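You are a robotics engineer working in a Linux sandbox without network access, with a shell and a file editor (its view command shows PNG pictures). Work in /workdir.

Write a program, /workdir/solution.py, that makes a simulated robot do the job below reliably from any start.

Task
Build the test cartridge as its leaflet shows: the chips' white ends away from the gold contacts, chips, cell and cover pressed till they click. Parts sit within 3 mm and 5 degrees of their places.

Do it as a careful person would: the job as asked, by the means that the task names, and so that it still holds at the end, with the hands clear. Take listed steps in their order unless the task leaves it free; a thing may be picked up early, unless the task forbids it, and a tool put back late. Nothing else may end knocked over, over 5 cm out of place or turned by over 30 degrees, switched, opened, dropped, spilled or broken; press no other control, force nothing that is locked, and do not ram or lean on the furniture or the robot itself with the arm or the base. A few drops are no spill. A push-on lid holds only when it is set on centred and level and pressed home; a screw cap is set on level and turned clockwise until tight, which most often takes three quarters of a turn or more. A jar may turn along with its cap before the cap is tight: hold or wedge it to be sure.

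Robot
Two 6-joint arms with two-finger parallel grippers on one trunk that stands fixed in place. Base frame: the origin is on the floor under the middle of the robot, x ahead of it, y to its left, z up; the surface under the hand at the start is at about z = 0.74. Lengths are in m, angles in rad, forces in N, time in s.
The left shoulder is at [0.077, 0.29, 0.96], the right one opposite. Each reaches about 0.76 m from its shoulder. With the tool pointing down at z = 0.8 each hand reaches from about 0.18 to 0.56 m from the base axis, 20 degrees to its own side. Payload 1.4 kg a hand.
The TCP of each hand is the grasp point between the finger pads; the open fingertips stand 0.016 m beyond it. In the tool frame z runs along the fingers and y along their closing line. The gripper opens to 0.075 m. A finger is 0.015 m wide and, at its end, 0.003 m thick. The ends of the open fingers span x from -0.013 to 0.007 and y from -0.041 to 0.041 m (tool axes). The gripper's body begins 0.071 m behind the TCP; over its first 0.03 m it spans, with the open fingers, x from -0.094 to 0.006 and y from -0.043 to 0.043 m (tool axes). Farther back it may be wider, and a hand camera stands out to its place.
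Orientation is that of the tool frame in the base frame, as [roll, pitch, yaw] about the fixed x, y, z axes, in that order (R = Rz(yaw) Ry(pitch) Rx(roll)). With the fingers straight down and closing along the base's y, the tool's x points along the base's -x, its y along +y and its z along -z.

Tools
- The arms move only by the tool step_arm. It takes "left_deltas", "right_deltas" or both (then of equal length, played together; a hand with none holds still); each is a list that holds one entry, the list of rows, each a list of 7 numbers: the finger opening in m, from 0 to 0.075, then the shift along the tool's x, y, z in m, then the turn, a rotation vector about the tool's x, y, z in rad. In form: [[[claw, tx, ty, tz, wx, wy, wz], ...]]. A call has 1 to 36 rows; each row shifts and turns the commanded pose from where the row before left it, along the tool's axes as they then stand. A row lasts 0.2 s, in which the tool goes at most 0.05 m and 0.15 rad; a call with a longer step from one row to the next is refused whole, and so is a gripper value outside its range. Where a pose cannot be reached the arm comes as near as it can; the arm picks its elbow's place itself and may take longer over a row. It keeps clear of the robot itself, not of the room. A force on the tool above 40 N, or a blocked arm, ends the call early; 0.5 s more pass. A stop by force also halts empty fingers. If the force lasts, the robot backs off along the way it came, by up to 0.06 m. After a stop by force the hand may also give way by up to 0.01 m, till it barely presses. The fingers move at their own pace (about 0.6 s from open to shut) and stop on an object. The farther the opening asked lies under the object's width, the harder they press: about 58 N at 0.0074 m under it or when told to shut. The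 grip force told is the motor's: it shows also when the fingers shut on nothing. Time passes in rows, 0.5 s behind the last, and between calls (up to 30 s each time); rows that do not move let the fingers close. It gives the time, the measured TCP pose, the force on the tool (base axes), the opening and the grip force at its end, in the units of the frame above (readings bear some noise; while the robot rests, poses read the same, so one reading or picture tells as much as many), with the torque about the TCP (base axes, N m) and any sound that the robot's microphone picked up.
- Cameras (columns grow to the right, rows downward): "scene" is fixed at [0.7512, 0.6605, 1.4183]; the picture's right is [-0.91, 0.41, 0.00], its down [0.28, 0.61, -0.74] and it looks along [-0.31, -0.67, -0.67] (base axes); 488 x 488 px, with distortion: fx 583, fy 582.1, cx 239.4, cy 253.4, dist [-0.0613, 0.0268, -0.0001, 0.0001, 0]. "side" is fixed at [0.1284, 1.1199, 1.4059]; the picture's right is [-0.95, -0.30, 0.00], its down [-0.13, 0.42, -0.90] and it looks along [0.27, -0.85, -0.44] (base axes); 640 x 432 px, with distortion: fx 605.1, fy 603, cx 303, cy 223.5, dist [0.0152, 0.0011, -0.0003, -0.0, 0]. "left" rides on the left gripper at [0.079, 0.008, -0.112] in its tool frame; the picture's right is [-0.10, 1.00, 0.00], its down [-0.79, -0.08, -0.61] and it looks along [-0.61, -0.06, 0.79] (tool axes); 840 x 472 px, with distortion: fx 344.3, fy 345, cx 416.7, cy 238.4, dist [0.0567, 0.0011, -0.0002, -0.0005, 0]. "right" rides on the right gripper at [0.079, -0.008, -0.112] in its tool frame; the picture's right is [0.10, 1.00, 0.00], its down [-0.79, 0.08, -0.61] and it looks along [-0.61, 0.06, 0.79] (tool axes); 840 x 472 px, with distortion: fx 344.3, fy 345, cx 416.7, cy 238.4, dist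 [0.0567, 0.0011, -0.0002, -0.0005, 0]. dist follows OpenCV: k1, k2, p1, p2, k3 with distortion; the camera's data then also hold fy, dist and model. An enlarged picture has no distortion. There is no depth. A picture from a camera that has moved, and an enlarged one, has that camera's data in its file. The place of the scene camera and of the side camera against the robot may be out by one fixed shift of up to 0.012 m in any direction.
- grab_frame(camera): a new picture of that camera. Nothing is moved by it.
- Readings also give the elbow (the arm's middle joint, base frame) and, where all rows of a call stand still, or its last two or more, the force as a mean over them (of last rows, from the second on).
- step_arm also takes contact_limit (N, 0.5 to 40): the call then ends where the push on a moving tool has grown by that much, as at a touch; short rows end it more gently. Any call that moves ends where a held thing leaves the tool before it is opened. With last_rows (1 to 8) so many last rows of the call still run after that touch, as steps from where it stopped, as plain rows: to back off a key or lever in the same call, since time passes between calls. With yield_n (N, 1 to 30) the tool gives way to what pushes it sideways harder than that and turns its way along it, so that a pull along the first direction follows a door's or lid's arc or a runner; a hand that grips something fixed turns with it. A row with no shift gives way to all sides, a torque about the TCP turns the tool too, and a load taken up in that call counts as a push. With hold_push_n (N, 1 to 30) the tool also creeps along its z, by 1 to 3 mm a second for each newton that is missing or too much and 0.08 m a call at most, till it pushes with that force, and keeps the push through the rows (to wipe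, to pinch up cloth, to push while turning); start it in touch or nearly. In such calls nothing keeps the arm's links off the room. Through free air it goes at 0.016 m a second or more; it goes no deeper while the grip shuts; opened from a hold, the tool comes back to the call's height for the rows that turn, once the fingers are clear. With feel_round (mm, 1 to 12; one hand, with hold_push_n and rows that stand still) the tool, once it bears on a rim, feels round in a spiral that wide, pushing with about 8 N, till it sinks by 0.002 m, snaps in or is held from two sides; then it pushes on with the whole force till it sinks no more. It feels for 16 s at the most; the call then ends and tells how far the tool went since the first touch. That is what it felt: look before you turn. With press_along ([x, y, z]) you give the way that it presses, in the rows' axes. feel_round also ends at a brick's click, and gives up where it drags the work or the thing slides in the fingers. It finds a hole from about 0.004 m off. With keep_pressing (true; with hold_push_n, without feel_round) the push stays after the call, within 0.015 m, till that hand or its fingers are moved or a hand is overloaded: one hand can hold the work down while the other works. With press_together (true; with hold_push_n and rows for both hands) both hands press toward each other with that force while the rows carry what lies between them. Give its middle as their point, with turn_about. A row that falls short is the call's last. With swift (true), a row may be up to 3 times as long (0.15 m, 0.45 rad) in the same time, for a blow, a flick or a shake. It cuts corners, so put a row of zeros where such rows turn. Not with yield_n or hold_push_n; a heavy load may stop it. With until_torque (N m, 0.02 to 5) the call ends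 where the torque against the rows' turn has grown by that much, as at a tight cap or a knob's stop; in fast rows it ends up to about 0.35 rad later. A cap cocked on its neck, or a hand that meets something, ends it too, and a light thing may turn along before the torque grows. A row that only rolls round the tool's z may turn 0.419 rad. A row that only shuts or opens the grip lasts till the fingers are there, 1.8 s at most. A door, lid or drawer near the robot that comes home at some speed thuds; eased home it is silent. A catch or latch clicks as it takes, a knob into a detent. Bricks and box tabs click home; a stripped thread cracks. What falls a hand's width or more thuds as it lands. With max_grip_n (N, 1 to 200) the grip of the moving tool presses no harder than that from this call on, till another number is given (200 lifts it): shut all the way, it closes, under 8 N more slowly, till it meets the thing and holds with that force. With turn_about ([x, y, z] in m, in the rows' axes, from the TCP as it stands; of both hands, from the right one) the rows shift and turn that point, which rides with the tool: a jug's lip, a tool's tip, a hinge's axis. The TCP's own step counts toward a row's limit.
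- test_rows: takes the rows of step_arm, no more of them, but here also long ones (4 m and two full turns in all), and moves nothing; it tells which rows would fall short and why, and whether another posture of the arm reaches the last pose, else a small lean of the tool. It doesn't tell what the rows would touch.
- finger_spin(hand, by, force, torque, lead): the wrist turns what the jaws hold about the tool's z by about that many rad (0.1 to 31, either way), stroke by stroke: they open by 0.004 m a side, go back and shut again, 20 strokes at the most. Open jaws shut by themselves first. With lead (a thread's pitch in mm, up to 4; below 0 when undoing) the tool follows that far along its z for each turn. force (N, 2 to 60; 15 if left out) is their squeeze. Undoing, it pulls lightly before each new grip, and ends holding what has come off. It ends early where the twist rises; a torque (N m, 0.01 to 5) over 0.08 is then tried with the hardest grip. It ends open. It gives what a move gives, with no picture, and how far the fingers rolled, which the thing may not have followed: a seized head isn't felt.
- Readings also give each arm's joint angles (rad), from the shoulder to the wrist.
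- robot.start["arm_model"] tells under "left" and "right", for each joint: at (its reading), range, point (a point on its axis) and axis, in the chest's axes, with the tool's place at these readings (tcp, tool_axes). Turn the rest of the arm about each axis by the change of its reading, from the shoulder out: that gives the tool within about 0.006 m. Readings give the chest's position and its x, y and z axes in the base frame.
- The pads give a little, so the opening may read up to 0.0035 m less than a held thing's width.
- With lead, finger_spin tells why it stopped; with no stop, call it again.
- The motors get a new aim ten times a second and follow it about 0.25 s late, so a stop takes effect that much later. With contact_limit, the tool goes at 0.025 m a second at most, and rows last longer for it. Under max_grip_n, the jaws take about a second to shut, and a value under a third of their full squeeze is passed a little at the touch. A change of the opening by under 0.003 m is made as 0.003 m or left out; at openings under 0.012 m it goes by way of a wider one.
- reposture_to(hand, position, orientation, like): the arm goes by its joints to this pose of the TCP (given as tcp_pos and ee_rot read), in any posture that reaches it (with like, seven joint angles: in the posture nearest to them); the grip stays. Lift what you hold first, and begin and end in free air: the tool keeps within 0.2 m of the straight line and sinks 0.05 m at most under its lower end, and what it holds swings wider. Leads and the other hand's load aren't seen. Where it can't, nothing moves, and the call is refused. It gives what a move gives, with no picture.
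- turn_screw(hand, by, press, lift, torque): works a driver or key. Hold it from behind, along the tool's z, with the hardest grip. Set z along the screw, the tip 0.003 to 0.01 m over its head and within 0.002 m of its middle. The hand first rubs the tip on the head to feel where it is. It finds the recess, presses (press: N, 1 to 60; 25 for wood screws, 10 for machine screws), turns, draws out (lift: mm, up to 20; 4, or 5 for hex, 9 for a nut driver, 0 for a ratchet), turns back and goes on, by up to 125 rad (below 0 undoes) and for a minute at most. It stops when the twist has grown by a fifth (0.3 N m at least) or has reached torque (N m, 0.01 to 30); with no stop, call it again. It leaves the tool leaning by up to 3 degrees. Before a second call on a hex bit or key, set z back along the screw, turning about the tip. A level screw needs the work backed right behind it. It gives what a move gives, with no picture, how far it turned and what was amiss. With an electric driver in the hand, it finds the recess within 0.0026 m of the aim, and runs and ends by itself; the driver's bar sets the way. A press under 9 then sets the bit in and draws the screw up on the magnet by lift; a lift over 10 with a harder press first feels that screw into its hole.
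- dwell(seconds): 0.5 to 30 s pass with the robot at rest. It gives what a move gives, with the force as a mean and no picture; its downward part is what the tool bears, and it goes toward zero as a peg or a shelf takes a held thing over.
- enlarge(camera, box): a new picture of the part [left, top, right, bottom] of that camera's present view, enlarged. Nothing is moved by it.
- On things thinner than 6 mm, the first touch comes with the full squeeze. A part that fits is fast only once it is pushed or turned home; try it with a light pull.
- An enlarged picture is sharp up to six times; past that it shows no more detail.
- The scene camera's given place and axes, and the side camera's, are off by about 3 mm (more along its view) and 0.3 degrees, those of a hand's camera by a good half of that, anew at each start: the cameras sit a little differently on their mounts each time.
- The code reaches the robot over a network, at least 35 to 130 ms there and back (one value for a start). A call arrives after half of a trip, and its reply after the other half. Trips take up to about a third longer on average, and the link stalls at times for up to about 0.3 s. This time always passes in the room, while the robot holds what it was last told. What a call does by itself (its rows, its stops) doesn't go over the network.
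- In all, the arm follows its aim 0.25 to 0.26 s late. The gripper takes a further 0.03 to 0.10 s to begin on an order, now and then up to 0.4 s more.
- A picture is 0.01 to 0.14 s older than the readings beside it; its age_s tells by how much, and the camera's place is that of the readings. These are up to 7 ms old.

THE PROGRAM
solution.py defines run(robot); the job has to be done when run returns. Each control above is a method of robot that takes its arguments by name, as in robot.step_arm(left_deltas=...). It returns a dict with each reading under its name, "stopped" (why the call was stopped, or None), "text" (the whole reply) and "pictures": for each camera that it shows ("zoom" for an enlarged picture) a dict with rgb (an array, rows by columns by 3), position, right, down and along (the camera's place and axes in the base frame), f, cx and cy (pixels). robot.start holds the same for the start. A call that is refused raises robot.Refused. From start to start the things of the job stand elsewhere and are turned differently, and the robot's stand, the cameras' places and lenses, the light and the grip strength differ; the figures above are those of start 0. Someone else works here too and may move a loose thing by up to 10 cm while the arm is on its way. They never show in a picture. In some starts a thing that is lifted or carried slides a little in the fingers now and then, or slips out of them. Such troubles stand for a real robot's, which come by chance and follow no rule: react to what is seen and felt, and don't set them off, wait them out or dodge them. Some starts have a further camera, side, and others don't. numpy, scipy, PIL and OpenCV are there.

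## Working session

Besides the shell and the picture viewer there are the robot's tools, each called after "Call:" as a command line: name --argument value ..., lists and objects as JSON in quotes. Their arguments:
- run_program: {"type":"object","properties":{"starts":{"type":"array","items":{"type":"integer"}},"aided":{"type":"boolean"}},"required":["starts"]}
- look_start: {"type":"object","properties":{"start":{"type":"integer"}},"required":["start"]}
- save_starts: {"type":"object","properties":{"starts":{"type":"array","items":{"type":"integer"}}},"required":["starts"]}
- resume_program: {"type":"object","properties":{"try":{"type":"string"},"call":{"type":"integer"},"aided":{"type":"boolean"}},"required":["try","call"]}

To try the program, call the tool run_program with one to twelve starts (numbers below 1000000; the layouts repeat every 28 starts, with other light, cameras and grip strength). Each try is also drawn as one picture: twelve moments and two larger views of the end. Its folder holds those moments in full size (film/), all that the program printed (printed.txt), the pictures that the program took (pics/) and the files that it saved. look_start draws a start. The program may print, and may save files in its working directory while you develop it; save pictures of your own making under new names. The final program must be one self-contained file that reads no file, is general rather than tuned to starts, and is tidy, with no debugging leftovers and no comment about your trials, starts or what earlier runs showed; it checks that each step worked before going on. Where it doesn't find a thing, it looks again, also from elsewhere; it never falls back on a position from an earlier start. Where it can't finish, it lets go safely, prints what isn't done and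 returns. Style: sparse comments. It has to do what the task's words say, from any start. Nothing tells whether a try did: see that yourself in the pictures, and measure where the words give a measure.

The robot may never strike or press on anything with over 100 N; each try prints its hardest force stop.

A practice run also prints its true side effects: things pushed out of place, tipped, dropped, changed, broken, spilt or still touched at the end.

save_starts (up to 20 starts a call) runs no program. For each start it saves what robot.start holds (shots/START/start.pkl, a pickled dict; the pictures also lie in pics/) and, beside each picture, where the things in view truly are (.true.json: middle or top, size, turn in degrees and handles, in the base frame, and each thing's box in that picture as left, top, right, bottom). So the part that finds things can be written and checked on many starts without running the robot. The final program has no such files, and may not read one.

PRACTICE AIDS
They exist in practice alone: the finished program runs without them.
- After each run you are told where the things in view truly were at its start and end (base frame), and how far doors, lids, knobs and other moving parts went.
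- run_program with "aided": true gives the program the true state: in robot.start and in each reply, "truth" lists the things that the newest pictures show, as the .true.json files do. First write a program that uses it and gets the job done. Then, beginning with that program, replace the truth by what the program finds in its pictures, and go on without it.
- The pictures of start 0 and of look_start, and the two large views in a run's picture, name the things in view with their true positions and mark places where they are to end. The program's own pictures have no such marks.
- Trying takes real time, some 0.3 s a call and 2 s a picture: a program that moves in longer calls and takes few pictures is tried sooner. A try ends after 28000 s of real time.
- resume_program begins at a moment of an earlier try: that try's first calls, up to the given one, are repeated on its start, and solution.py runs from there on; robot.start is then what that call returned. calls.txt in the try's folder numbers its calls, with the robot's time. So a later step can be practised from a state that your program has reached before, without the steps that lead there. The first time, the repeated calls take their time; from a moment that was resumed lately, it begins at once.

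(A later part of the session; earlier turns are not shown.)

```bash
cd /workdir && ls && wc -l src/*.py
```

```text
build.sh
dev
last.sh
mont.py
pics
runs
shots
show.py
solution.py
src
start0
view
  156 src/a_geom.py
  322 src/b_vision.py
  256 src/c_parts.py
  169 src/d_arm.py
  283 src/e_scene.py
  180 src/f_plan.py
  397 src/g_build.py
 1763 total
```

```bash
cd /workdir && cat src/a_geom.py src/c_parts.py
```

```text
"""Builds the test cartridge: board, three big chips, logic chip, coin cell, cover.

Lengths are in mm inside this file. Every thing has a small polygon model; fitting these
models to the edges in the pictures tells where the things and the hands truly are.
"""
import itertools

import cv2
import numpy as np
from scipy.spatial import cKDTree
from scipy.spatial.transform import Rotation

DEG = np.pi / 180
HANDS = {"left": 1, "right": -1}


# ---------------------------------------------------------------- poses

def pose(R=None, p=(0, 0, 0)):
    T = np.eye(4)
    if R is not None:
        T[:3, :3] = R
    T[:3, 3] = p
    return T


def shift(x=0, y=0, z=0):
    return pose(p=(x, y, z))


def rot(v):
    return cv2.Rodrigues(np.asarray(v, float))[0]


def turn(x=0, y=0, z=0):
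    return pose(rot(np.array([x, y, z]) * DEG))


def rotvec(T):
    return Rotation.from_matrix(T[:3, :3]).as_rotvec()


def inv(T):
    return pose(T[:3, :3].T, -T[:3, :3].T @ T[:3, 3])


def apply(T, P):
    return np.asarray(P, float) @ T[:3, :3].T + T[:3, 3]


def nudged(T, d):
    """T shifted by d[:3] and turned about its own origin by d[3:] degrees, in outer axes."""
    return pose(rot(np.asarray(d[3:]) * DEG) @ T[:3, :3], T[:3, 3] + d[:3])


def gap(A, B):
    """The nudge that takes A to B."""
    return np.r_[B[:3, 3] - A[:3, 3], rotvec(B @ inv(A)) / DEG]


def norm(v):
    return float(np.linalg.norm(v))


def heading(T):
    return np.arctan2(T[1, 0] - T[0, 1], T[0, 0] + T[1, 1]) / DEG


def tilt(T):
    return np.arccos(np.clip(T[2, 2], -1, 1)) / DEG


def tool_pose(p, yaw=0, lean=0):
    """Fingers down, closing level; a positive lean points them away from the hand's camera."""
    return shift(*p) @ turn(z=yaw) @ turn(y=180 - lean)


def between(A, B, step, angle):
    d = gap(A, B)
    n = max(1, int(np.ceil(max(norm(d[:3]) / step, norm(d[3:]) / angle))))
    return [nudged(A, d * k / n) for k in range(1, n + 1)]


# ---------------------------------------------------------------- boxes

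def lattice(box, step):
    """Points through a box (x0, x1, y0, y1, z0, z1), its corners among them."""
    axes = [np.linspace(a, b, int(np.ceil((b - a) / step)) + 1) for a, b in np.reshape(box, (3, 2))]
    return np.array(list(itertools.product(*axes)))


def solids_at(T, boxes):
    return [(inv(T @ shift(*(b[::2] + b[1::2]) / 2)), (b[1::2] - b[::2]) / 2)
            for b in np.array(boxes, float)]


def clearance(clouds, solids):
    """How far each cloud of points stays from the solids. A gap in height counts 2.5 times."""
    P = np.moveaxis(clouds, -1, 0).reshape(3, -1).astype("f4")
    least = np.full(P.shape[1], 99, "f4")
    for T, half in solids:
        x, y, z = np.abs(T[:3, :3].astype("f4") @ P + T[:3, 3:].astype("f4")) - half[:, None].astype("f4")
        least = np.minimum(least, np.maximum(np.maximum(x, y), 2.5 * z))
    return least.reshape(clouds.shape[:-1]).min(-1)


# ---------------------------------------------------------------- arm kinematics

JOINT_LOW = np.array([-2.583, -1.536, 0.035, -1.536, 0.035, -2.059])
JOINT_HIGH = np.array([3.019, 2.059, 3.054, 1.536, 3.107, 2.059])
JOINT_ZERO = np.array([0, 0, np.pi / 2, np.pi / 2, np.pi / 2, 0])


def forward(hand, q):
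    """The tool's pose, and a point and the axis of each joint."""
    s = HANDS[hand]
    points = np.array([[60, 0, 960], [80, 0, 960], [80, 0, 1224], [325, 0, 1284],
                       [325, 0, 1210], [325, 0, 1210]]) + [0, 300.0 * s, 0]
    axes = np.array([[0, 0, -s], [0, 1, 0], [0, 1, 0], [0, 1, 0], [s, 0, 0], [0, 0, s]], float)
    T, P, A = np.eye(4), [], []
    for p, a, angle in zip(points, axes, q - JOINT_ZERO):
        P.append(apply(T, p))
        A.append(T[:3, :3] @ a)
        R = rot(a * angle)
        T = T @ pose(R, p - R @ p)
    return T @ tool_pose((281, 300 * s, 1043.7)), np.array(P), np.array(A)


def joints_for(hand, T):
    """Joint angles for one tool pose or a stack of them; NaN where it is out of reach."""
    s = HANDS[hand]
    x, y, z = T[..., :3, 0], T[..., :3, 1], T[..., :3, 2]
    w = T[..., :3, 3] - 44 * x - 166.3 * z - [60, 300 * s, 960]
    swing = np.arctan2(w[..., 1], w[..., 0])
    across = np.stack([-np.sin(swing), np.cos(swing), 0 * swing], -1)
    pitch = np.arctan2(-z[..., 0] * np.cos(swing) - z[..., 1] * np.sin(swing), -z[..., 2])
    side = np.arcsin(np.clip((z * across).sum(-1), -1, 1))
    spin = np.arctan2(-(x * across).sum(-1), (y * across).sum(-1))
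    out = np.hypot(w[..., 0], w[..., 1]) - 20 + 74 * np.sin(pitch)
    up = w[..., 2] + 74 * np.cos(pitch)
    upper, fore = 264, np.hypot(245, 60)
    c = (out ** 2 + up ** 2 - upper ** 2 - fore ** 2) / (2 * upper * fore)
    bend = np.arccos(np.where(np.abs(c) < 1, c, np.nan))
    q2 = np.arctan2(out, up) - np.arctan2(fore * np.sin(bend), upper + fore * np.cos(bend))
    q3 = bend + np.arctan2(60, 245)
    q4 = (pitch - q2 - q3) % (2 * np.pi) - np.pi
    return np.stack([-s * swing, q2, q3, q4, np.pi / 2 + s * side, s * spin], -1)


def ease(hand, T):
    """How far (rad) the arm stays from its joint limits and from being stretched out."""
    q = joints_for(hand, T)
    room = np.minimum(q - JOINT_LOW, JOINT_HIGH - q).min(-1)
    return np.nan_to_num(np.minimum(room, 0.6 * (q[..., 2] - 0.5)), nan=-1)


# ---------------------------------------------------------------- the kit and its parts
# A part's origin is the middle of its underside. Built in, its x points away from the contacts.

BLACK, WHITE, GREY, TIN = (28, 22, 20), (240, 235, 225), (150, 145, 140), (190, 185, 170)
MAT, WOOD, PINK, GREEN = (85, 130, 165), (215, 160, 85), (225, 120, 130), (25, 135, 55)
GOLD, CREAM, SLATE = (235, 180, 50), (225, 215, 195), (105, 100, 100)
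LABELS = {"program chip": (215, 30, 15), "picture chip": (235, 190, 25),
          "memory chip": (20, 80, 200)}
SIDES = (-1, 1)
QUADRANTS = list(itertools.product(SIDES, SIDES))
TABLE, LEAFLET_FOOT = -11, 125  # in the kit's frame: a height, and a distance behind its middle
FOAMS = [(-44.8, 124.8 + 54.9 * k, 18.7, 11.1) for k in range(3)] + [(-45, -125, 13.7, 7.3)]
SOCKETS = [(45 - 23 * k, 19, 10.27, 7.62, 14) for k in range(3)] + [(-19.5, 13.9, 6.42, 3.81, 10)]


def kit_shape():
    s = Shape()
    s.patch(-900, 900, -1500, 1500, TABLE, (200, 195, 185), 0.001)
    s.box(-100, 100, -280, 280, TABLE + 0.5, -1.3, (190, 145, 75), 0.3)
    s.box(-99.7, 99.7, -279.7, 279.7, -1.3, 0, MAT, 1)
    s.patch(-96.6, -85.4, -48.2, 48.2, 0.1, WHITE)
    for x, y, length, width in FOAMS:
        s.box(x - length, x + length, y - width, y + width, 0, 12.1, PINK, 0.7)
    for (x, y, _, _), d in itertools.product(FOAMS[:3], SIDES):
        s.patch(x - 17.3, x + 17.3, y + d * 6.82, y + d * 8.42, 12.12, (50, 10, 12))
    s.loft(ring(-45, -195, 9.6, 0, 16), ring(-45, -195, 9.6, 10, 16), PINK)
    for a, b in QUADRANTS:
        s.box(a * 29.4 - 15, a * 36.4 - 15, b * 48.3, b * 62.35, 0, 2.44, WOOD, 0.7)
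        s.box(a * 15.4 - 15, a * 36.4 - 15, b * 62.35, b * 69.4, 0, 2.44, WOOD, 0.7)
    for b in SIDES:
        s.box(28, 68, 185 + b * 25, 185 + b * 35, 0, 12, WOOD, 0.1)
    return s.done()


def shell_shape():
    s = Shape()
    s.box(-29, 29, -62, 62, 0, 2.76, GREY)
    rim = [rect(-x, x, -y, y, z) for x, y, z in (
        (26.4, 59.4, 2.76), (26.4, 59.4, 4.8), (25.7, 58.75, 7.15), (24.6, 57.6, 7.15),
        (24.6, 57.6, 2.76))]
    for low, high, weight in zip(rim, rim[1:], (0.3, 0.3, 0.5, 0.3)):
        s.walls(low, high, GREY, weight)
    for x, y in ((4, 33), (4, -10), (10, -42), (-19, 52), (-19, -52)):
        s.loft(ring(x, y, 4.2, 2.76), ring(x, y, 4.2, 7), GREY)
    for y in (-52, 52):
        s.walls(ring(-19, y, 2.23, 7), ring(-19, y, 2.23, 10.2), GREY)
        s.loft(ring(-19, y, 2.23, 10.2), ring(-19, y, 1.4, 13.2), GREY)
    return s.done()


def board_shape():
    s, floor, top = Shape(), 1.67, 7.33
    s.box(-25, 25, -58, 58, 0, floor, GREEN, 0.7)
    for y in (-52, 52):
        s.face(ring(-19, y, 2.55, floor + 0.02, 16), (20, 45, 60), 0.5)
    for y in range(-42, 43, 3):
        s.patch(-24.9, -18, y - 1.08, y + 1.08, floor + 0.03, GOLD, 0.3)
    for y, length, width, row, pins in SOCKETS:
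        m = length - 0.77
        s.walls(*(rect(4 - length, 4 + length, y - width, y + width, z) for z in (floor, top)), SLATE)
        s.patch(4 - m, 4 + m, y - row + 1.33, y + row - 1.33, top, SLATE, 0.5)
        for d in SIDES:
            c = y + d * row
            s.patch(4 + d * m, 4 + d * length, y - width, y + width, top, SLATE, 0.5)
            s.patch(4 - m, 4 + m, c + d * 1.33, y + d * width, top, SLATE, 0.5)
            neck, foot = (rect(4.84 - m, 3.16 + m, c - 0.49, c + 0.49, z)
                          for z in (top - 0.84, floor + 0.05))
            s.walls(rect(4 - m, 4 + m, c - 1.33, c + 1.33, top), neck, (85, 80, 80), 0.3)
            s.walls(neck, foot, BLACK)
            s.face(foot, BLACK)
            for x in 4 + (np.arange(pins) - (pins - 1) / 2) * 2.54:
                s.patch(x - 0.67, x + 0.67, c + d * 1.48, c + d * 2.32, top + 0.03, (215, 205, 190))
    s.loft(ring(6, -42, 13.6, floor, 20), ring(6, -42, 13.6, 4.1, 20), CREAM)
    s.face(ring(6, -42, 4, 4.12, 20), GOLD)
    for angle in (55, 125, -55, -125):
        tab = [apply(shift(6, -42) @ turn(z=angle), rect(r, 15.05, -3.05, 3.05, z))
               for r, z in ((12.46, floor), (12.46, 6.14), (13.47, 7.69))]
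        s.walls(tab[0], tab[1], CREAM, 0.3)
        s.loft(tab[1], tab[2], CREAM, 0.3)
    return s.done()


def chip_shape(label, length, width, row, pins):
    s = Shape()
    s.box(-length, length, -width, width, 5.6, 9.6, BLACK, 0.8)
    s.patch(length - 6.75, length - 0.6, 0.35 - width, width - 0.35, 9.98, WHITE)
    if label:
        s.patch(-17.45, 10.24, -6.82, 6.82, 9.98, label)
    for x, d in itertools.product((np.arange(pins) - (pins - 1) / 2) * 2.54, SIDES):
        s.box(x - 0.75, x + 0.75, d * (row - 0.6), d * (row + 0.3), 5.17, 7.73, TIN, 0.4)
        s.box(x - 0.33, x + 0.33, d * (row - 0.29), d * (row + 0.29), 0, 5.17, TIN, 0.15)
    return s.done()


def cell_shape():
    s = Shape()
    s.walls(ring(0, 0, 12.3, 0.1, 32), ring(0, 0, 12.3, 4.65, 32), (90, 115, 135), 0.05)
    s.face(ring(0, 0, 12.3, 4.65, 32), (205, 200, 190))
    s.face(ring(0, 0, 12.3, 0.1, 32)[::-1], (205, 200, 190))
    s.patch(-4.55, 4.55, -0.84, 0.84, 5.03, (55, 48, 45))
    s.patch(-0.84, 0.84, -4.55, 4.55, 5.04, (55, 48, 45))
    return s.done()


def cover_shape():
    s = Shape()
    s.box(-29, 29, -62, 62, 10, 19.1, GREY, 0.7)
    s.box(27, 29, -62, 62, 0, 10, GREY, 0.3)
    for d in SIDES:
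        s.box(-29, 27, d * 60, d * 62, 0, 10, GREY, 0.3)
        s.box(-29, -27, d * 48, d * 60, 0, 10, GREY, 0.3)
    s.patch(-16.9, -7, -48, 48, 19.66, BLACK)
    bars = [(20, 30, 200), (220, 25, 20), (220, 25, 200), (25, 200, 35), (25, 205, 205),
            (230, 220, 25), WHITE]
    for y, colour in zip(np.arange(7) * 96 / 7 - 48, bars):
        s.patch(-7, 23, y, y + 96 / 7, 19.66, colour)
    return s.done()


KIT = kit_shape()
KIT_BOXES = [(-900, 900, -1500, 1500, -200, TABLE), (-100, 100, -280, 280, -50, 0),
             (-54.6, -35.4, -204.6, -185.4, -50, 10), (28, 68, 150, 160, -50, 12),
             (28, 68, 210, 220, -50, 12), (-51.4, 21.4, 48.3, 69.4, -50, 2.44),
             (-51.4, 21.4, -69.4, -48.3, -50, 2.44),
             *[(x - a, x + a, y - b, y + b, -50, 12.1) for x, y, a, b in FOAMS]]


# ---------------------------------------------------------------- the gripper

FINGER = np.array([(-94, 6.5, 32, -66), (-32.1, 6.5, 12.5, -25), (-26.6, 6, 7.66, -12.4),
                   (-5.9, 6.15, 2.75, 14.55)])  # sections: x from, x to, thickness, z
TIP = 15.5
EYE = np.array([79.0, 0, -112])


def finger_shape(d, weight):
    s = Shape()
    sections = [rect(x0, x1, 0, d * thick, z) for x0, x1, thick, z in FINGER]
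    s.walls(sections[0], sections[1], BLACK, 0)
    s.walls(sections[1], sections[2], BLACK, weight)
    s.loft(sections[2], sections[3], BLACK, weight)
    return s.done()


def palm_shape():
    s = Shape()
    s.box(-94, 8, -70, 70, -101, -62, BLACK, 0)
    return s.done()


def finger_points():
    points = []
    for z in (TIP, 14, 12, 9.5, 6.5, 3, -1, -6, -12, -19, -27, -38, -52, -66):
        x0, x1, thick = (np.interp(z, FINGER[:, 3], FINGER[:, k]) for k in range(3))
        points += itertools.product(np.linspace(x0, x1, 7), (0, thick), [z])
    return np.array(points)


PALM = palm_shape()
FINGERS = {(d, weight): finger_shape(d, weight) for d in SIDES for weight in (0, 1)}
HAND_POINTS = np.vstack([finger_points(), finger_points() * [1, -1, 1],
                         lattice((-94, 8, -45, 45, -101, -66), 35),
                         lattice((62, 96, -22, 22, -128, -96), 22),
                         lattice((-80, 10, -45, 45, -210, -130), 45)])
HAND_SPREAD = np.zeros_like(HAND_POINTS)
HAND_SPREAD[:2 * len(finger_points()), 1] = np.repeat([0.5, -0.5], len(finger_points()))


def finger_bodies(T, width, weight=0):
    return [(FINGERS[d, weight], T @ shift(y=d * width / 2)) for d in SIDES]


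def hand_points(tools, widths):
    """Points all over the gripper, for one tool pose and opening or for stacks of them."""
    P = HAND_POINTS + np.multiply.outer(widths, HAND_SPREAD)
    return P @ np.swapaxes(tools[..., :3, :3], -1, -2) + tools[..., None, :3, 3]


def pad_pose(lean, band):
    """The leaning tool whose lowest band of pad is centred over the origin and just reaches it."""
    x, z = np.meshgrid(np.arange(-27, 6.3, 0.25), np.arange(TIP, -12, -0.25))
    on_pad = x >= np.interp(z, FINGER[:, 3], FINGER[:, 0])
    T = tool_pose((0, 0, 0), 0, lean)
    P = apply(T, np.c_[x[on_pad], 0 * x[on_pad], z[on_pad]])
    low = P[:, 2].min()
    return shift(-P[P[:, 2] < low + band, 0].mean(), 0, -low) @ T


PADS, TIPS = ([pad_pose(lean, band) for lean in range(-35, 46, 5)] for band in (3.5, 0.3))


# ---------------------------------------------------------------- kinds of parts

UPRIGHT, UPSIDE_DOWN = [(0, 0)], [(180, 0)]
LEANING = [(25, 0), (-25, 0), (0, 20), (0, -20), (100, 0), (-100, 0)]
LEANING_OVER = [(155, 0), (180, 20), (115, 0), (90, 0)]


class Kind:
    """A sort of part.

    boxes: the room it takes. jaws: where it can be pinched, each (middle, yaw of the faces,
    width, cost). seat: its place, in the part that it goes on. hover: the height over that place
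    at which it is clear. proud: how high it stays until it is pressed. rests: the rolls and
    pitches that it may lie in, likely ones first. homes: its places in the kit.
    """

    DEPTHS = ((4.4, 0), (2.6, 0.3), (1.4, 0.6), (0, 2))

    def __init__(self, name, shape, boxes, jaws, on, seat, hover, proud=0.0,
                 rests=(UPRIGHT, UPSIDE_DOWN), homes=()):
        self.name, self.shape, self.boxes, self.on, self.seat = name, shape, boxes, on, seat
        self.hover, self.proud, self.rests, self.homes = hover, proud, rests, homes
        low, high = np.min(boxes, 0)[::2], np.max(boxes, 0)[1::2]
        self.bounds = np.c_[low, high].ravel()
        self.corners = lattice(self.bounds, 1000)
        self.middle, self.radius, self.top = (low + high) / 2, norm(high - low) / 2, high[2]
        grips = [(shift(*middle) @ turn(z=yaw) @ turn(y=side) @ turn(z=flip) @ shift(z=-depth) @ pad,
                  width, cost + shallow)
                 for middle, yaw, width, cost in jaws for side in (0, 90, 180, 270)
                 for flip in (0, 180) for depth, shallow in self.DEPTHS for pad in PADS]
        self.grips, self.widths, self.costs = map(np.array, zip(*grips))


def big_chip(name, label, y, rests):
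    jaws = [((0, 0, 7.6), 90, 36.5, 0), ((0, 0, 7.6), 0, 15.8, 0),
            ((8, 0, 7.6), 0, 15.8, 1), ((-8, 0, 7.6), 0, 15.8, 1)]
    return Kind(name, chip_shape(label, 18.25, 7.14, 7.62, 14), [(-18.25, 18.25, -7.9, 7.9, 0, 10)],
                jaws, BOARD, shift(4, y, 1.9), 7.5, 3.4, rests)


SHELL = Kind("bottom shell", shell_shape(),
             [(-29, 29, -62, 62, 0, 2.76), (-26.4, 26.4, 57.6, 59.4, 0, 7.15),
              (-26.4, 26.4, -59.4, -57.6, 0, 7.15), (24.6, 26.4, -59.4, 59.4, 0, 7.15),
              (-26.4, -24.6, -59.4, 59.4, 0, 7.15), (-21.3, -16.7, 49.7, 54.3, 0, 13.2),
              (-21.3, -16.7, -54.3, -49.7, 0, 13.2)],
             [((0, 0, 2.4), 90, 58, 0)], None, shift(-15, 0, 0), 6, homes=[shift(-15, 0, 0)])
BOARD = Kind("board", board_shape(),
             [(-25, 25, -58, 58, 0, 1.67), (-15, 23, -11.3, 55.3, 0, 7.33),
              (-9.9, 17.9, -25.9, -13.1, 0, 7.33), (-7.6, 19.6, -55.6, -28.4, 0, 4.1),
              (-5.1, 17.1, -33.5, -27.9, 0, 7.69), (-5.1, 17.1, -56.1, -50.5, 0, 7.69)],
             [((4, -1, 5.6), 90, 38, 0), ((0, 0, 0.8), 90, 50, 4)], SHELL, shift(z=7), 9.5,
             homes=[shift(48, 185, 12)])
BIG_CHIPS = [big_chip(name, label, socket[0], (UPRIGHT, LEANING))
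             for (name, label), socket in zip(LABELS.items(), SOCKETS)]
UNREAD_CHIP = big_chip("big chip", None, SOCKETS[1][0], (UPSIDE_DOWN, LEANING_OVER))
LOGIC_CHIP = Kind("logic chip", chip_shape(None, 13.19, 3.34, 3.81, 10),
                  [(-13.2, 13.2, -4.1, 4.1, 0, 10)],
                  [((0, 0, 7.6), 0, 8.2, 0), ((0, 0, 7.6), 90, 26.4, 0)], BOARD, shift(4, -19.5, 1.9),
                  7.5, 3.4, (UPRIGHT + UPSIDE_DOWN, LEANING + LEANING_OVER), [shift(-45, -125, 6.8)])
CELL = Kind("coin cell", cell_shape(), [(-12.3, 12.3, -12.3, 12.3, 0, 5)],
            [((0, 0, 2.4), yaw, 24.6, 0) for yaw in (0, 45, 90, 135)], BOARD, shift(6, -42, 4.1),
            6, 1, homes=[shift(-45, -195, 10)])
COVER = Kind("cover", cover_shape(), [(-29, 29, -62, 62, 0, 19.6)],
             [((0, y, 12.4), 90, 58, abs(y) / 25) for y in (0, -25, 25)], SHELL, shift(z=2.76), 8, 1)
STEPS = [[SHELL], [BOARD], BIG_CHIPS, [LOGIC_CHIP], [CELL], [COVER]]
```

```bash
cd /workdir && cat src/g_build.py
```

```text
# ---------------------------------------------------------------- building

class Trouble(Exception):
    """A step did not work; the build recovers and tries again."""


class Builder:
    SPOTS = [(510, 140), (510, -130), (600, 260), (380, 30), (600, -120), (430, 380), (420, -330),
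             (600, 400), (600, 50), (330, 250)]  # looked at in turn, they show the bench within reach
    GRIP_FORCE = 25
    PRESS_FORCES = (25, 32, 38)

    def __init__(self, robot):
        self.link = Link(robot)
        self.scene = Scene(self.link)
        self.plan = Planner(self.scene)
        self.arms, self.parked, self.lost_at = self.scene.arms, set(), []

    # ---- moving

    def other(self, arm):
        return next(a for a in self.arms.values() if a is not arm)

    def load(self, arm):
        return next((p for p in self.scene.parts if p.arm is arm), None)

    def check(self, arm, reply):
        part = self.load(arm)
        if part and arm.width() < 3:
            raise Trouble(f"the {part.kind.name} slipped out of the fingers")
        if reply["stopped"]:
            raise Trouble(reply["stopped"])

    def raised(self, arm, T):
        """T, or so much higher that the gripper and its load pass over everything."""
        P, part = hand_points(T, arm.width()), self.load(arm)
        if part:
            P = np.vstack([P, apply(T @ part.held, part.kind.corners)])
        return shift(z=max(0, Scene.TABLE_HEIGHT + 46 - P[:, 2].min())) @ T

    def travel(self, arm, T, claw=None):
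        """Up, across by the joints so that the wrist turns the way it can, and down."""
        self.parked.discard(arm)
        start, end = self.raised(arm, arm.T), self.raised(arm, T)
        q0, q1 = joints_for(arm.hand, start), joints_for(arm.hand, end)
        step = 30 if self.load(arm) else 42
        if np.isnan(q0 + q1).any():
            across = between(start, end, step, 7)
        else:
            rows = np.ceil(1.3 * max(norm(gap(start, end)[:3]) / step, norm(q1 - q0) / 0.14)) + 1
            share = (1 - np.cos(np.linspace(0, np.pi, int(rows) + 1)[1:])) / 2
            share = 0.5 * share + 0.5 * np.arange(1, rows + 1) / rows
            across = [self.raised(arm, forward(arm.hand, q0 + (q1 - q0) * s)[0]) for s in share]
        path = between(arm.T, start, 20, 7) + across + between(end, T, 20, 7)
        self.check(arm, arm.follow(path, claw))

    def park(self, arm):
        if arm not in self.parked:
            self.travel(arm, tool_pose((280, 410 * HANDS[arm.hand], 950)))
            self.parked.add(arm)

    def take_turn(self, hand):
        self.park(self.other(self.arms[hand]))
        return self.arms[hand]

    def home(self, arm, now, target, marks, back, tolerance, observe):
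        """Corrects the arm until the marks of the pose now() lie on those of target().

        Gives how far it is still out along back, the way it came from.
        """
        aim = shift(z=0.8) @ arm.reading_for(target() @ inv(now()) @ arm.T)
        for attempt in range(9):
            self.check(arm, arm.settle(aim, 7 * back))
            observe()
            off = apply(now(), marks) - apply(target(), marks)
            along = off @ back
            aside = np.linalg.norm(off - np.outer(along, back), axis=1).max()
            if aside < tolerance * (1 + 0.1 * attempt) and max(abs(along.mean()), np.ptp(along)) < 1.8:
                return along.mean()
            gain = 0.75 if attempt else 1
            aim = nudged(now(), gain * gap(now(), target())) @ inv(now()) @ arm.aim
        raise Trouble("the hand does not come to its place")

    # ---- looking

    def prepare(self):
        for arm in self.arms.values():
            self.park(arm)
            arm.calibrate()
        self.scene.find_kit(Picture.of(self.link.call("grab_frame", camera="scene")["pictures"]["scene"]))
        for spot in self.SPOTS:
            if self.scene.kit is None:
                arm = self.view(spot, 400)
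                self.scene.find_kit(arm.camera.shoot(arm.T @ arm.mount))
        if self.scene.kit is None:
            raise Trouble("the kit is not to be seen")

    def view(self, spot, distance):
        hand, T = viewpoint((*spot[:2], Scene.TABLE_HEIGHT), distance)
        arm = self.take_turn(hand)
        self.travel(arm, T, 0)
        return arm

    def survey(self, kinds, patience=3):
        """Looks from one place after another until these kinds are found."""
        views = [(spot, 300) for spot in self.lost_at] + [(spot, 460) for spot in self.SPOTS]
        self.lost_at = []
        for spot, distance in views:
            if not self.scene.missing(kinds):
                break
            self.scene.search(self.view(spot, distance), sum(STEPS, []), patience)

    def forget(self, part):
        self.lost_at.append(part.middle())
        self.scene.parts.remove(part)

    def observe(self, arm, part, spread=2, turning=4, also=()):
        """A close look at a part, and at the points in also."""
        pic = self.scene.look(arm, np.vstack([part.around(2 + 2 * spread), *also]))
        if not self.scene.find(part, pic, spread, turning):
            pic = self.scene.look(arm, np.vstack([part.around(18), *also]))
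            if not self.scene.find(part, pic, 6, 14):
                if not part.arm:
                    self.forget(part)
                raise Trouble(f"the {part.kind.name} is not where it was")
        return pic

    def misfit(self, part):
        """How far the part's corners are from their places: sideways, and its middle in height."""
        seat = self.scene.seat(part.kind)
        off = apply(inv(seat) @ part.T, part.kind.corners) - part.kind.corners
        low = part.kind.corners[:, 2] == 0
        return np.linalg.norm(off[low, :2], axis=1).max(), off[:, 2].mean(), tilt(inv(seat) @ part.T)

    def entered(self, part):
        aside, high, slant = self.misfit(part)
        return part.kind is not UNREAD_CHIP and aside < 2.2 and high < part.kind.proud + 1.7 and slant < 18

    def seated(self, part):
        aside, high, slant = self.misfit(part)
        return aside < 2.2 and high < 1.1 and slant < 3

    # ---- handling

    def close_on(self, arm, part, grip, back):
        """From a little way off along back: lines the open fingers up, moves in and grips."""
        G, width = part.kind.grips[grip], part.kind.widths[grip]
        P = hand_points(part.T @ G, width + Planner.SPARE_TO_TAKE)
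        clear = (apply(part.T, part.kind.corners) @ back).max() - (P @ back).min() + 3
        solids = self.scene.solids(part)
        hover = next((h for h in clear + np.arange(0, 24, 4) if clearance(P + h * back, solids) > 5), clear)
        marks = lattice((-6, 6, -width / 2, width / 2, TIP, TIP), 100)
        out = self.home(arm, lambda: arm.T, lambda: shift(*hover * back) @ part.T @ G, marks, back, 1.0,
                        lambda: self.observe(arm, part))
        arm.push(-(hover + out) * back, 2)
        for _ in range(2):
            self.observe(arm, part, 1.2, 3)
            off = gap(arm.T, part.T @ G)[:3]
            if abs(off @ back) < 1.0:
                break
            arm.push(off @ back * back)
        if norm(off) > 4:
            raise Trouble(f"the fingers do not get round the {part.kind.name}")
        arm.grip(0, max_grip_n=self.GRIP_FORCE)
        if not width - 4.5 < arm.width() < width + 1.5:
            arm.grip(max(width, arm.width()) + 6)
            raise Trouble(f"the fingers missed the {part.kind.name}")

    def pick(self, part):
        chosen = None
        for _ in range(4):
            costs = self.plan.pick(part)
            hand = min(costs, key=lambda h: costs[h].min())
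            if not np.isfinite(costs[hand].min()):
                self.forget(part)
                raise Trouble(f"there is no way to take the {part.kind.name}")
            if chosen and costs[chosen[0]][chosen[1]] < costs[hand].min() + 0.6:
                break
            chosen = hand, costs[hand].argmin()
            arm, grip = self.take_turn(hand), chosen[1]
            self.travel(arm, self.raised(arm, shift(z=28) @ part.T @ part.kind.grips[grip]),
                        part.kind.widths[grip] + Planner.SPARE_TO_TAKE)
            self.scene.look(arm)
            pic = self.observe(arm, part, 5, 8)
            if part.kind in BIG_CHIPS + [UNREAD_CHIP] and label_in_sight(part.T, pic):
                self.scene.read_chip(part, pic, 1.2, 3)
        back = self.way_up(part.T @ part.kind.grips[grip])
        self.close_on(arm, part, grip, back)
        part.put(part.T, arm)
        self.check(arm, arm.push(16 * back, 2))
        self.observe(arm, part, 2.5, 6)

    @staticmethod
    def way_up(tool):
        """Upward, as far as that lies in the plane of the pads."""
        up = np.array([0, 0, 1]) - tool[2, 1] * tool[:3, 1]
        return up / norm(up)

    def let_go(self, arm, back, spare=Planner.SPARE_TO_LEAVE):
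        part = self.load(arm)
        if part:
            part.put(part.T)
        arm.grip(arm.width() + 1 + spare)
        arm.push(back, 2)

    def lay_down(self, part, place):
        arm = part.arm
        self.travel(arm, shift(z=22) @ place @ inv(part.held))
        self.scene.look(arm)
        self.observe(arm, part, 2.5, 6)
        self.check(arm, arm.go(shift(z=6) @ place @ inv(part.held)))
        self.scene.look(arm)
        arm.push([0, 0, place[2, 3] - part.T[2, 3] - 2.5], 4)
        self.let_go(arm, 18 * self.way_up(arm.T))
        part.put(shift(z=place[2, 3] - part.T[2, 3]) @ part.T)
        self.observe(arm, part, 4, 8)

    def hand_over(self, part):
        """Turns a part over by passing it from hand to hand."""
        giver, taker = part.arm, self.other(part.arm)
        for _ in range(3):
            place, grip = self.plan.meeting(part, taker.hand)
            if place is None:
                raise Trouble(f"there is no way to turn the {part.kind.name} over")
            self.park(taker)
            self.travel(giver, place @ inv(part.held))
            self.observe(giver, part, 2.5, 6)
            self.travel(taker, part.T @ part.kind.grips[grip] @ shift(z=-75),
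                        part.kind.widths[grip] + Planner.SPARE_TO_TAKE)
            self.check(taker, taker.go(part.T @ part.kind.grips[grip] @ shift(z=-45)))
            self.scene.look(taker)
            tool = part.T @ part.kind.grips[grip]
            if part.kind in BIG_CHIPS + [UNREAD_CHIP]:
                if not self.scene.read_chip(part, self.scene.enlarged(taker, part.around(18)), 6, 8):
                    raise Trouble("the chip's label cannot be read")
            else:
                self.observe(taker, part, 6, 8)
            costs = self.plan.taking_grips(part, taker.hand)
            change = np.abs(part.T @ part.kind.grips - tool)
            change = change[:, :3, :3].sum((1, 2)) + change[:, :3, 3].sum(1) / 60
            grip = (costs + 4 * change).argmin()
            if change[grip] < 1 and costs[grip] < costs.min() + 2.5:
                break
            self.check(taker, taker.go(taker.T @ shift(z=-35)))
        else:
            raise Trouble("the hands do not meet")
        self.close_on(taker, part, grip, -(part.T @ part.kind.grips[grip])[:3, 2])
        part.put(part.T, taker)
        self.let_go(giver, -70 * giver.T[:3, 2], 12)
        self.park(giver)
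        self.observe(taker, part, 3, 8)

    def fetch(self, part):
        """Ends with the part held in a way that suits its seat."""
        for _ in range(3):
            self.pick(part)
            for turned in (False, True):
                direct = self.plan.seat_cost(part.arm.hand, part, self.plan.present_grip(part))[0]
                if part.kind is UNREAD_CHIP:
                    direct = np.inf
                if direct < Planner.REGRIP + 1:
                    return
                detour, place = self.plan.place_to_lay(part)
                if direct < detour + Planner.REGRIP + 1:
                    return
                if np.isfinite(detour):
                    self.lay_down(part, place)
                    break
                if turned:
                    raise Trouble(f"the {part.kind.name} is badly held")
                self.hand_over(part)
        raise Trouble(f"no grip on the {part.kind.name} suits its place")

    def insert(self, part):
        arm, kind = part.arm, part.kind
        up = np.array([0, 0, 1.0])

        def above():
            return shift(z=kind.hover) @ self.scene.seat(kind)

        def observe(spread=2):
            seat = apply(self.scene.seat(kind), lattice(kind.bounds + np.tile([-10, 10], 3), 1000))
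            if not self.observe(arm, part, spread, 2 * spread, [seat]).anchored:
                raise Trouble(f"the place for the {kind.name} is not to be seen")

        self.travel(arm, shift(z=16) @ above() @ inv(part.held))
        self.scene.look(arm)
        observe(3)
        for _ in range(3):
            out = self.home(arm, lambda: part.T, above, kind.corners[kind.corners[:, 2] == 0], up, 0.5, observe)
            arm.push(-(kind.hover + out - kind.proud + 2.5) * up, 4)
            observe()
            if self.entered(part):
                self.let_go(arm, 16 * self.way_up(arm.T))
                self.observe(arm, part, 2, 8)
                return arm
            self.check(arm, arm.push((kind.hover + 6) * up, 2))
        raise Trouble(f"the {kind.name} does not go in")

    def press(self, part, last):
        """Presses on the part's middle with shut fingertips till it clicks."""
        hand, tool = self.plan.press(part, last)
        arm, up = self.take_turn(hand), np.array([0, 0, 1.0])
        height = part.kind.proud + 6
        self.travel(arm, shift(z=height + 10) @ tool, 0)
        self.scene.look(arm)
        for force in self.PRESS_FORCES:
            self.home(arm, lambda: arm.T, lambda: shift(z=height) @ tool, [[0, 0, TIP]], up, 1.2,
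                      lambda: self.scene.look(arm, part.around(14)))
            reply = arm.push(-(height + 26) * up, 16, contact_limit=force)
            self.check(arm, arm.go(shift(z=height + 12) @ tool))
            self.observe(arm, part, 2, 6)
            if self.seated(part) and "heard:" in reply["text"] or not self.entered(part):
                break

    def install(self, part):
        arm = self.view(part.middle(), 220) if self.entered(part) else None
        if arm:
            self.scene.look(arm)
            self.observe(arm, part, 3, 8)
        if not self.entered(part):
            self.fetch(part)
            arm = self.insert(part)
        if part.kind.proud and self.entered(part):
            self.press(part, arm)
        if not self.seated(part):
            raise Trouble(f"the {part.kind.name} does not sit in its place")
        seat = self.scene.seat(part.kind)
        off = inv(seat) @ part.T
        part.put(seat @ shift(*off[:2, 3]) @ turn(z=heading(off)))
        part.built = True

    def recover(self):
        """Lays down what is still held and lifts both hands clear."""
        for arm in sorted(self.arms.values(), key=lambda a: self.load(a) is not None):
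            part = self.load(arm)
            if part and arm.width() < 3:
                self.forget(part)
            if arm in self.parked:
                continue
            arm.push(-25 * arm.T[:3, 2] if arm.T[2, 2] > -0.6 else 20 * self.way_up(arm.T), 2)
            if self.load(arm):
                self.set_aside(part)
            else:
                self.park(arm)

    def set_aside(self, part):
        arm = part.arm
        rests = [turn(y=pitch) @ turn(x=roll) for roll, pitch in UPRIGHT + UPSIDE_DOWN]
        cost, place = min((self.plan.place_to_lay(part, rest) for rest in rests), key=lambda o: o[0])
        if np.isfinite(cost):
            self.travel(arm, shift(z=25) @ place @ inv(part.held))
        arm.push([0, 0, -(part.middle()[2] - Scene.TABLE_HEIGHT + 10)], 20, contact_limit=12)
        self.let_go(arm, 25 * self.way_up(arm.T), 10)
        self.forget(part)

    def next_part(self, kinds):
        """The part of this step that is easiest to fetch."""
        self.survey(kinds, 5)
        todo = [p for p in self.scene.parts if not p.built
                and (p.kind in kinds or p.kind is UNREAD_CHIP and kinds is BIG_CHIPS)]
        if not todo:
            raise Trouble(f"the {self.scene.missing(kinds)[0].name} is not to be found")
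        if len(todo) == 1:
            return todo[0]
        return min(todo, key=lambda p: -1 if self.entered(p) else min(map(np.min, self.plan.pick(p).values())))

    def unbuilt(self, kinds):
        return [kind for kind in kinds if not any(p.built and p.kind is kind for p in self.scene.parts)]

    def build(self):
        self.prepare()
        self.survey(sum(STEPS, []))
        for kinds in STEPS:
            troubles = 0
            while self.unbuilt(kinds):
                try:
                    self.install(self.next_part(kinds))
                except Trouble as trouble:
                    print("Trouble:", trouble)
                    troubles += 1
                    if troubles > 4 + 2 * len(kinds):
                        raise
                    self.recover()


def run(robot):
    builder = Builder(robot)
    try:
        builder.build()
    except (Trouble, robot.Refused) as trouble:
        print("Giving up:", trouble)
    builder.recover()
    for arm in builder.arms.values():
        builder.park(arm)
    left = builder.unbuilt(sum(STEPS, []))
    print("Not fitted: " + ", ".join(kind.name for kind in left) if left else "The cartridge is built.")
```

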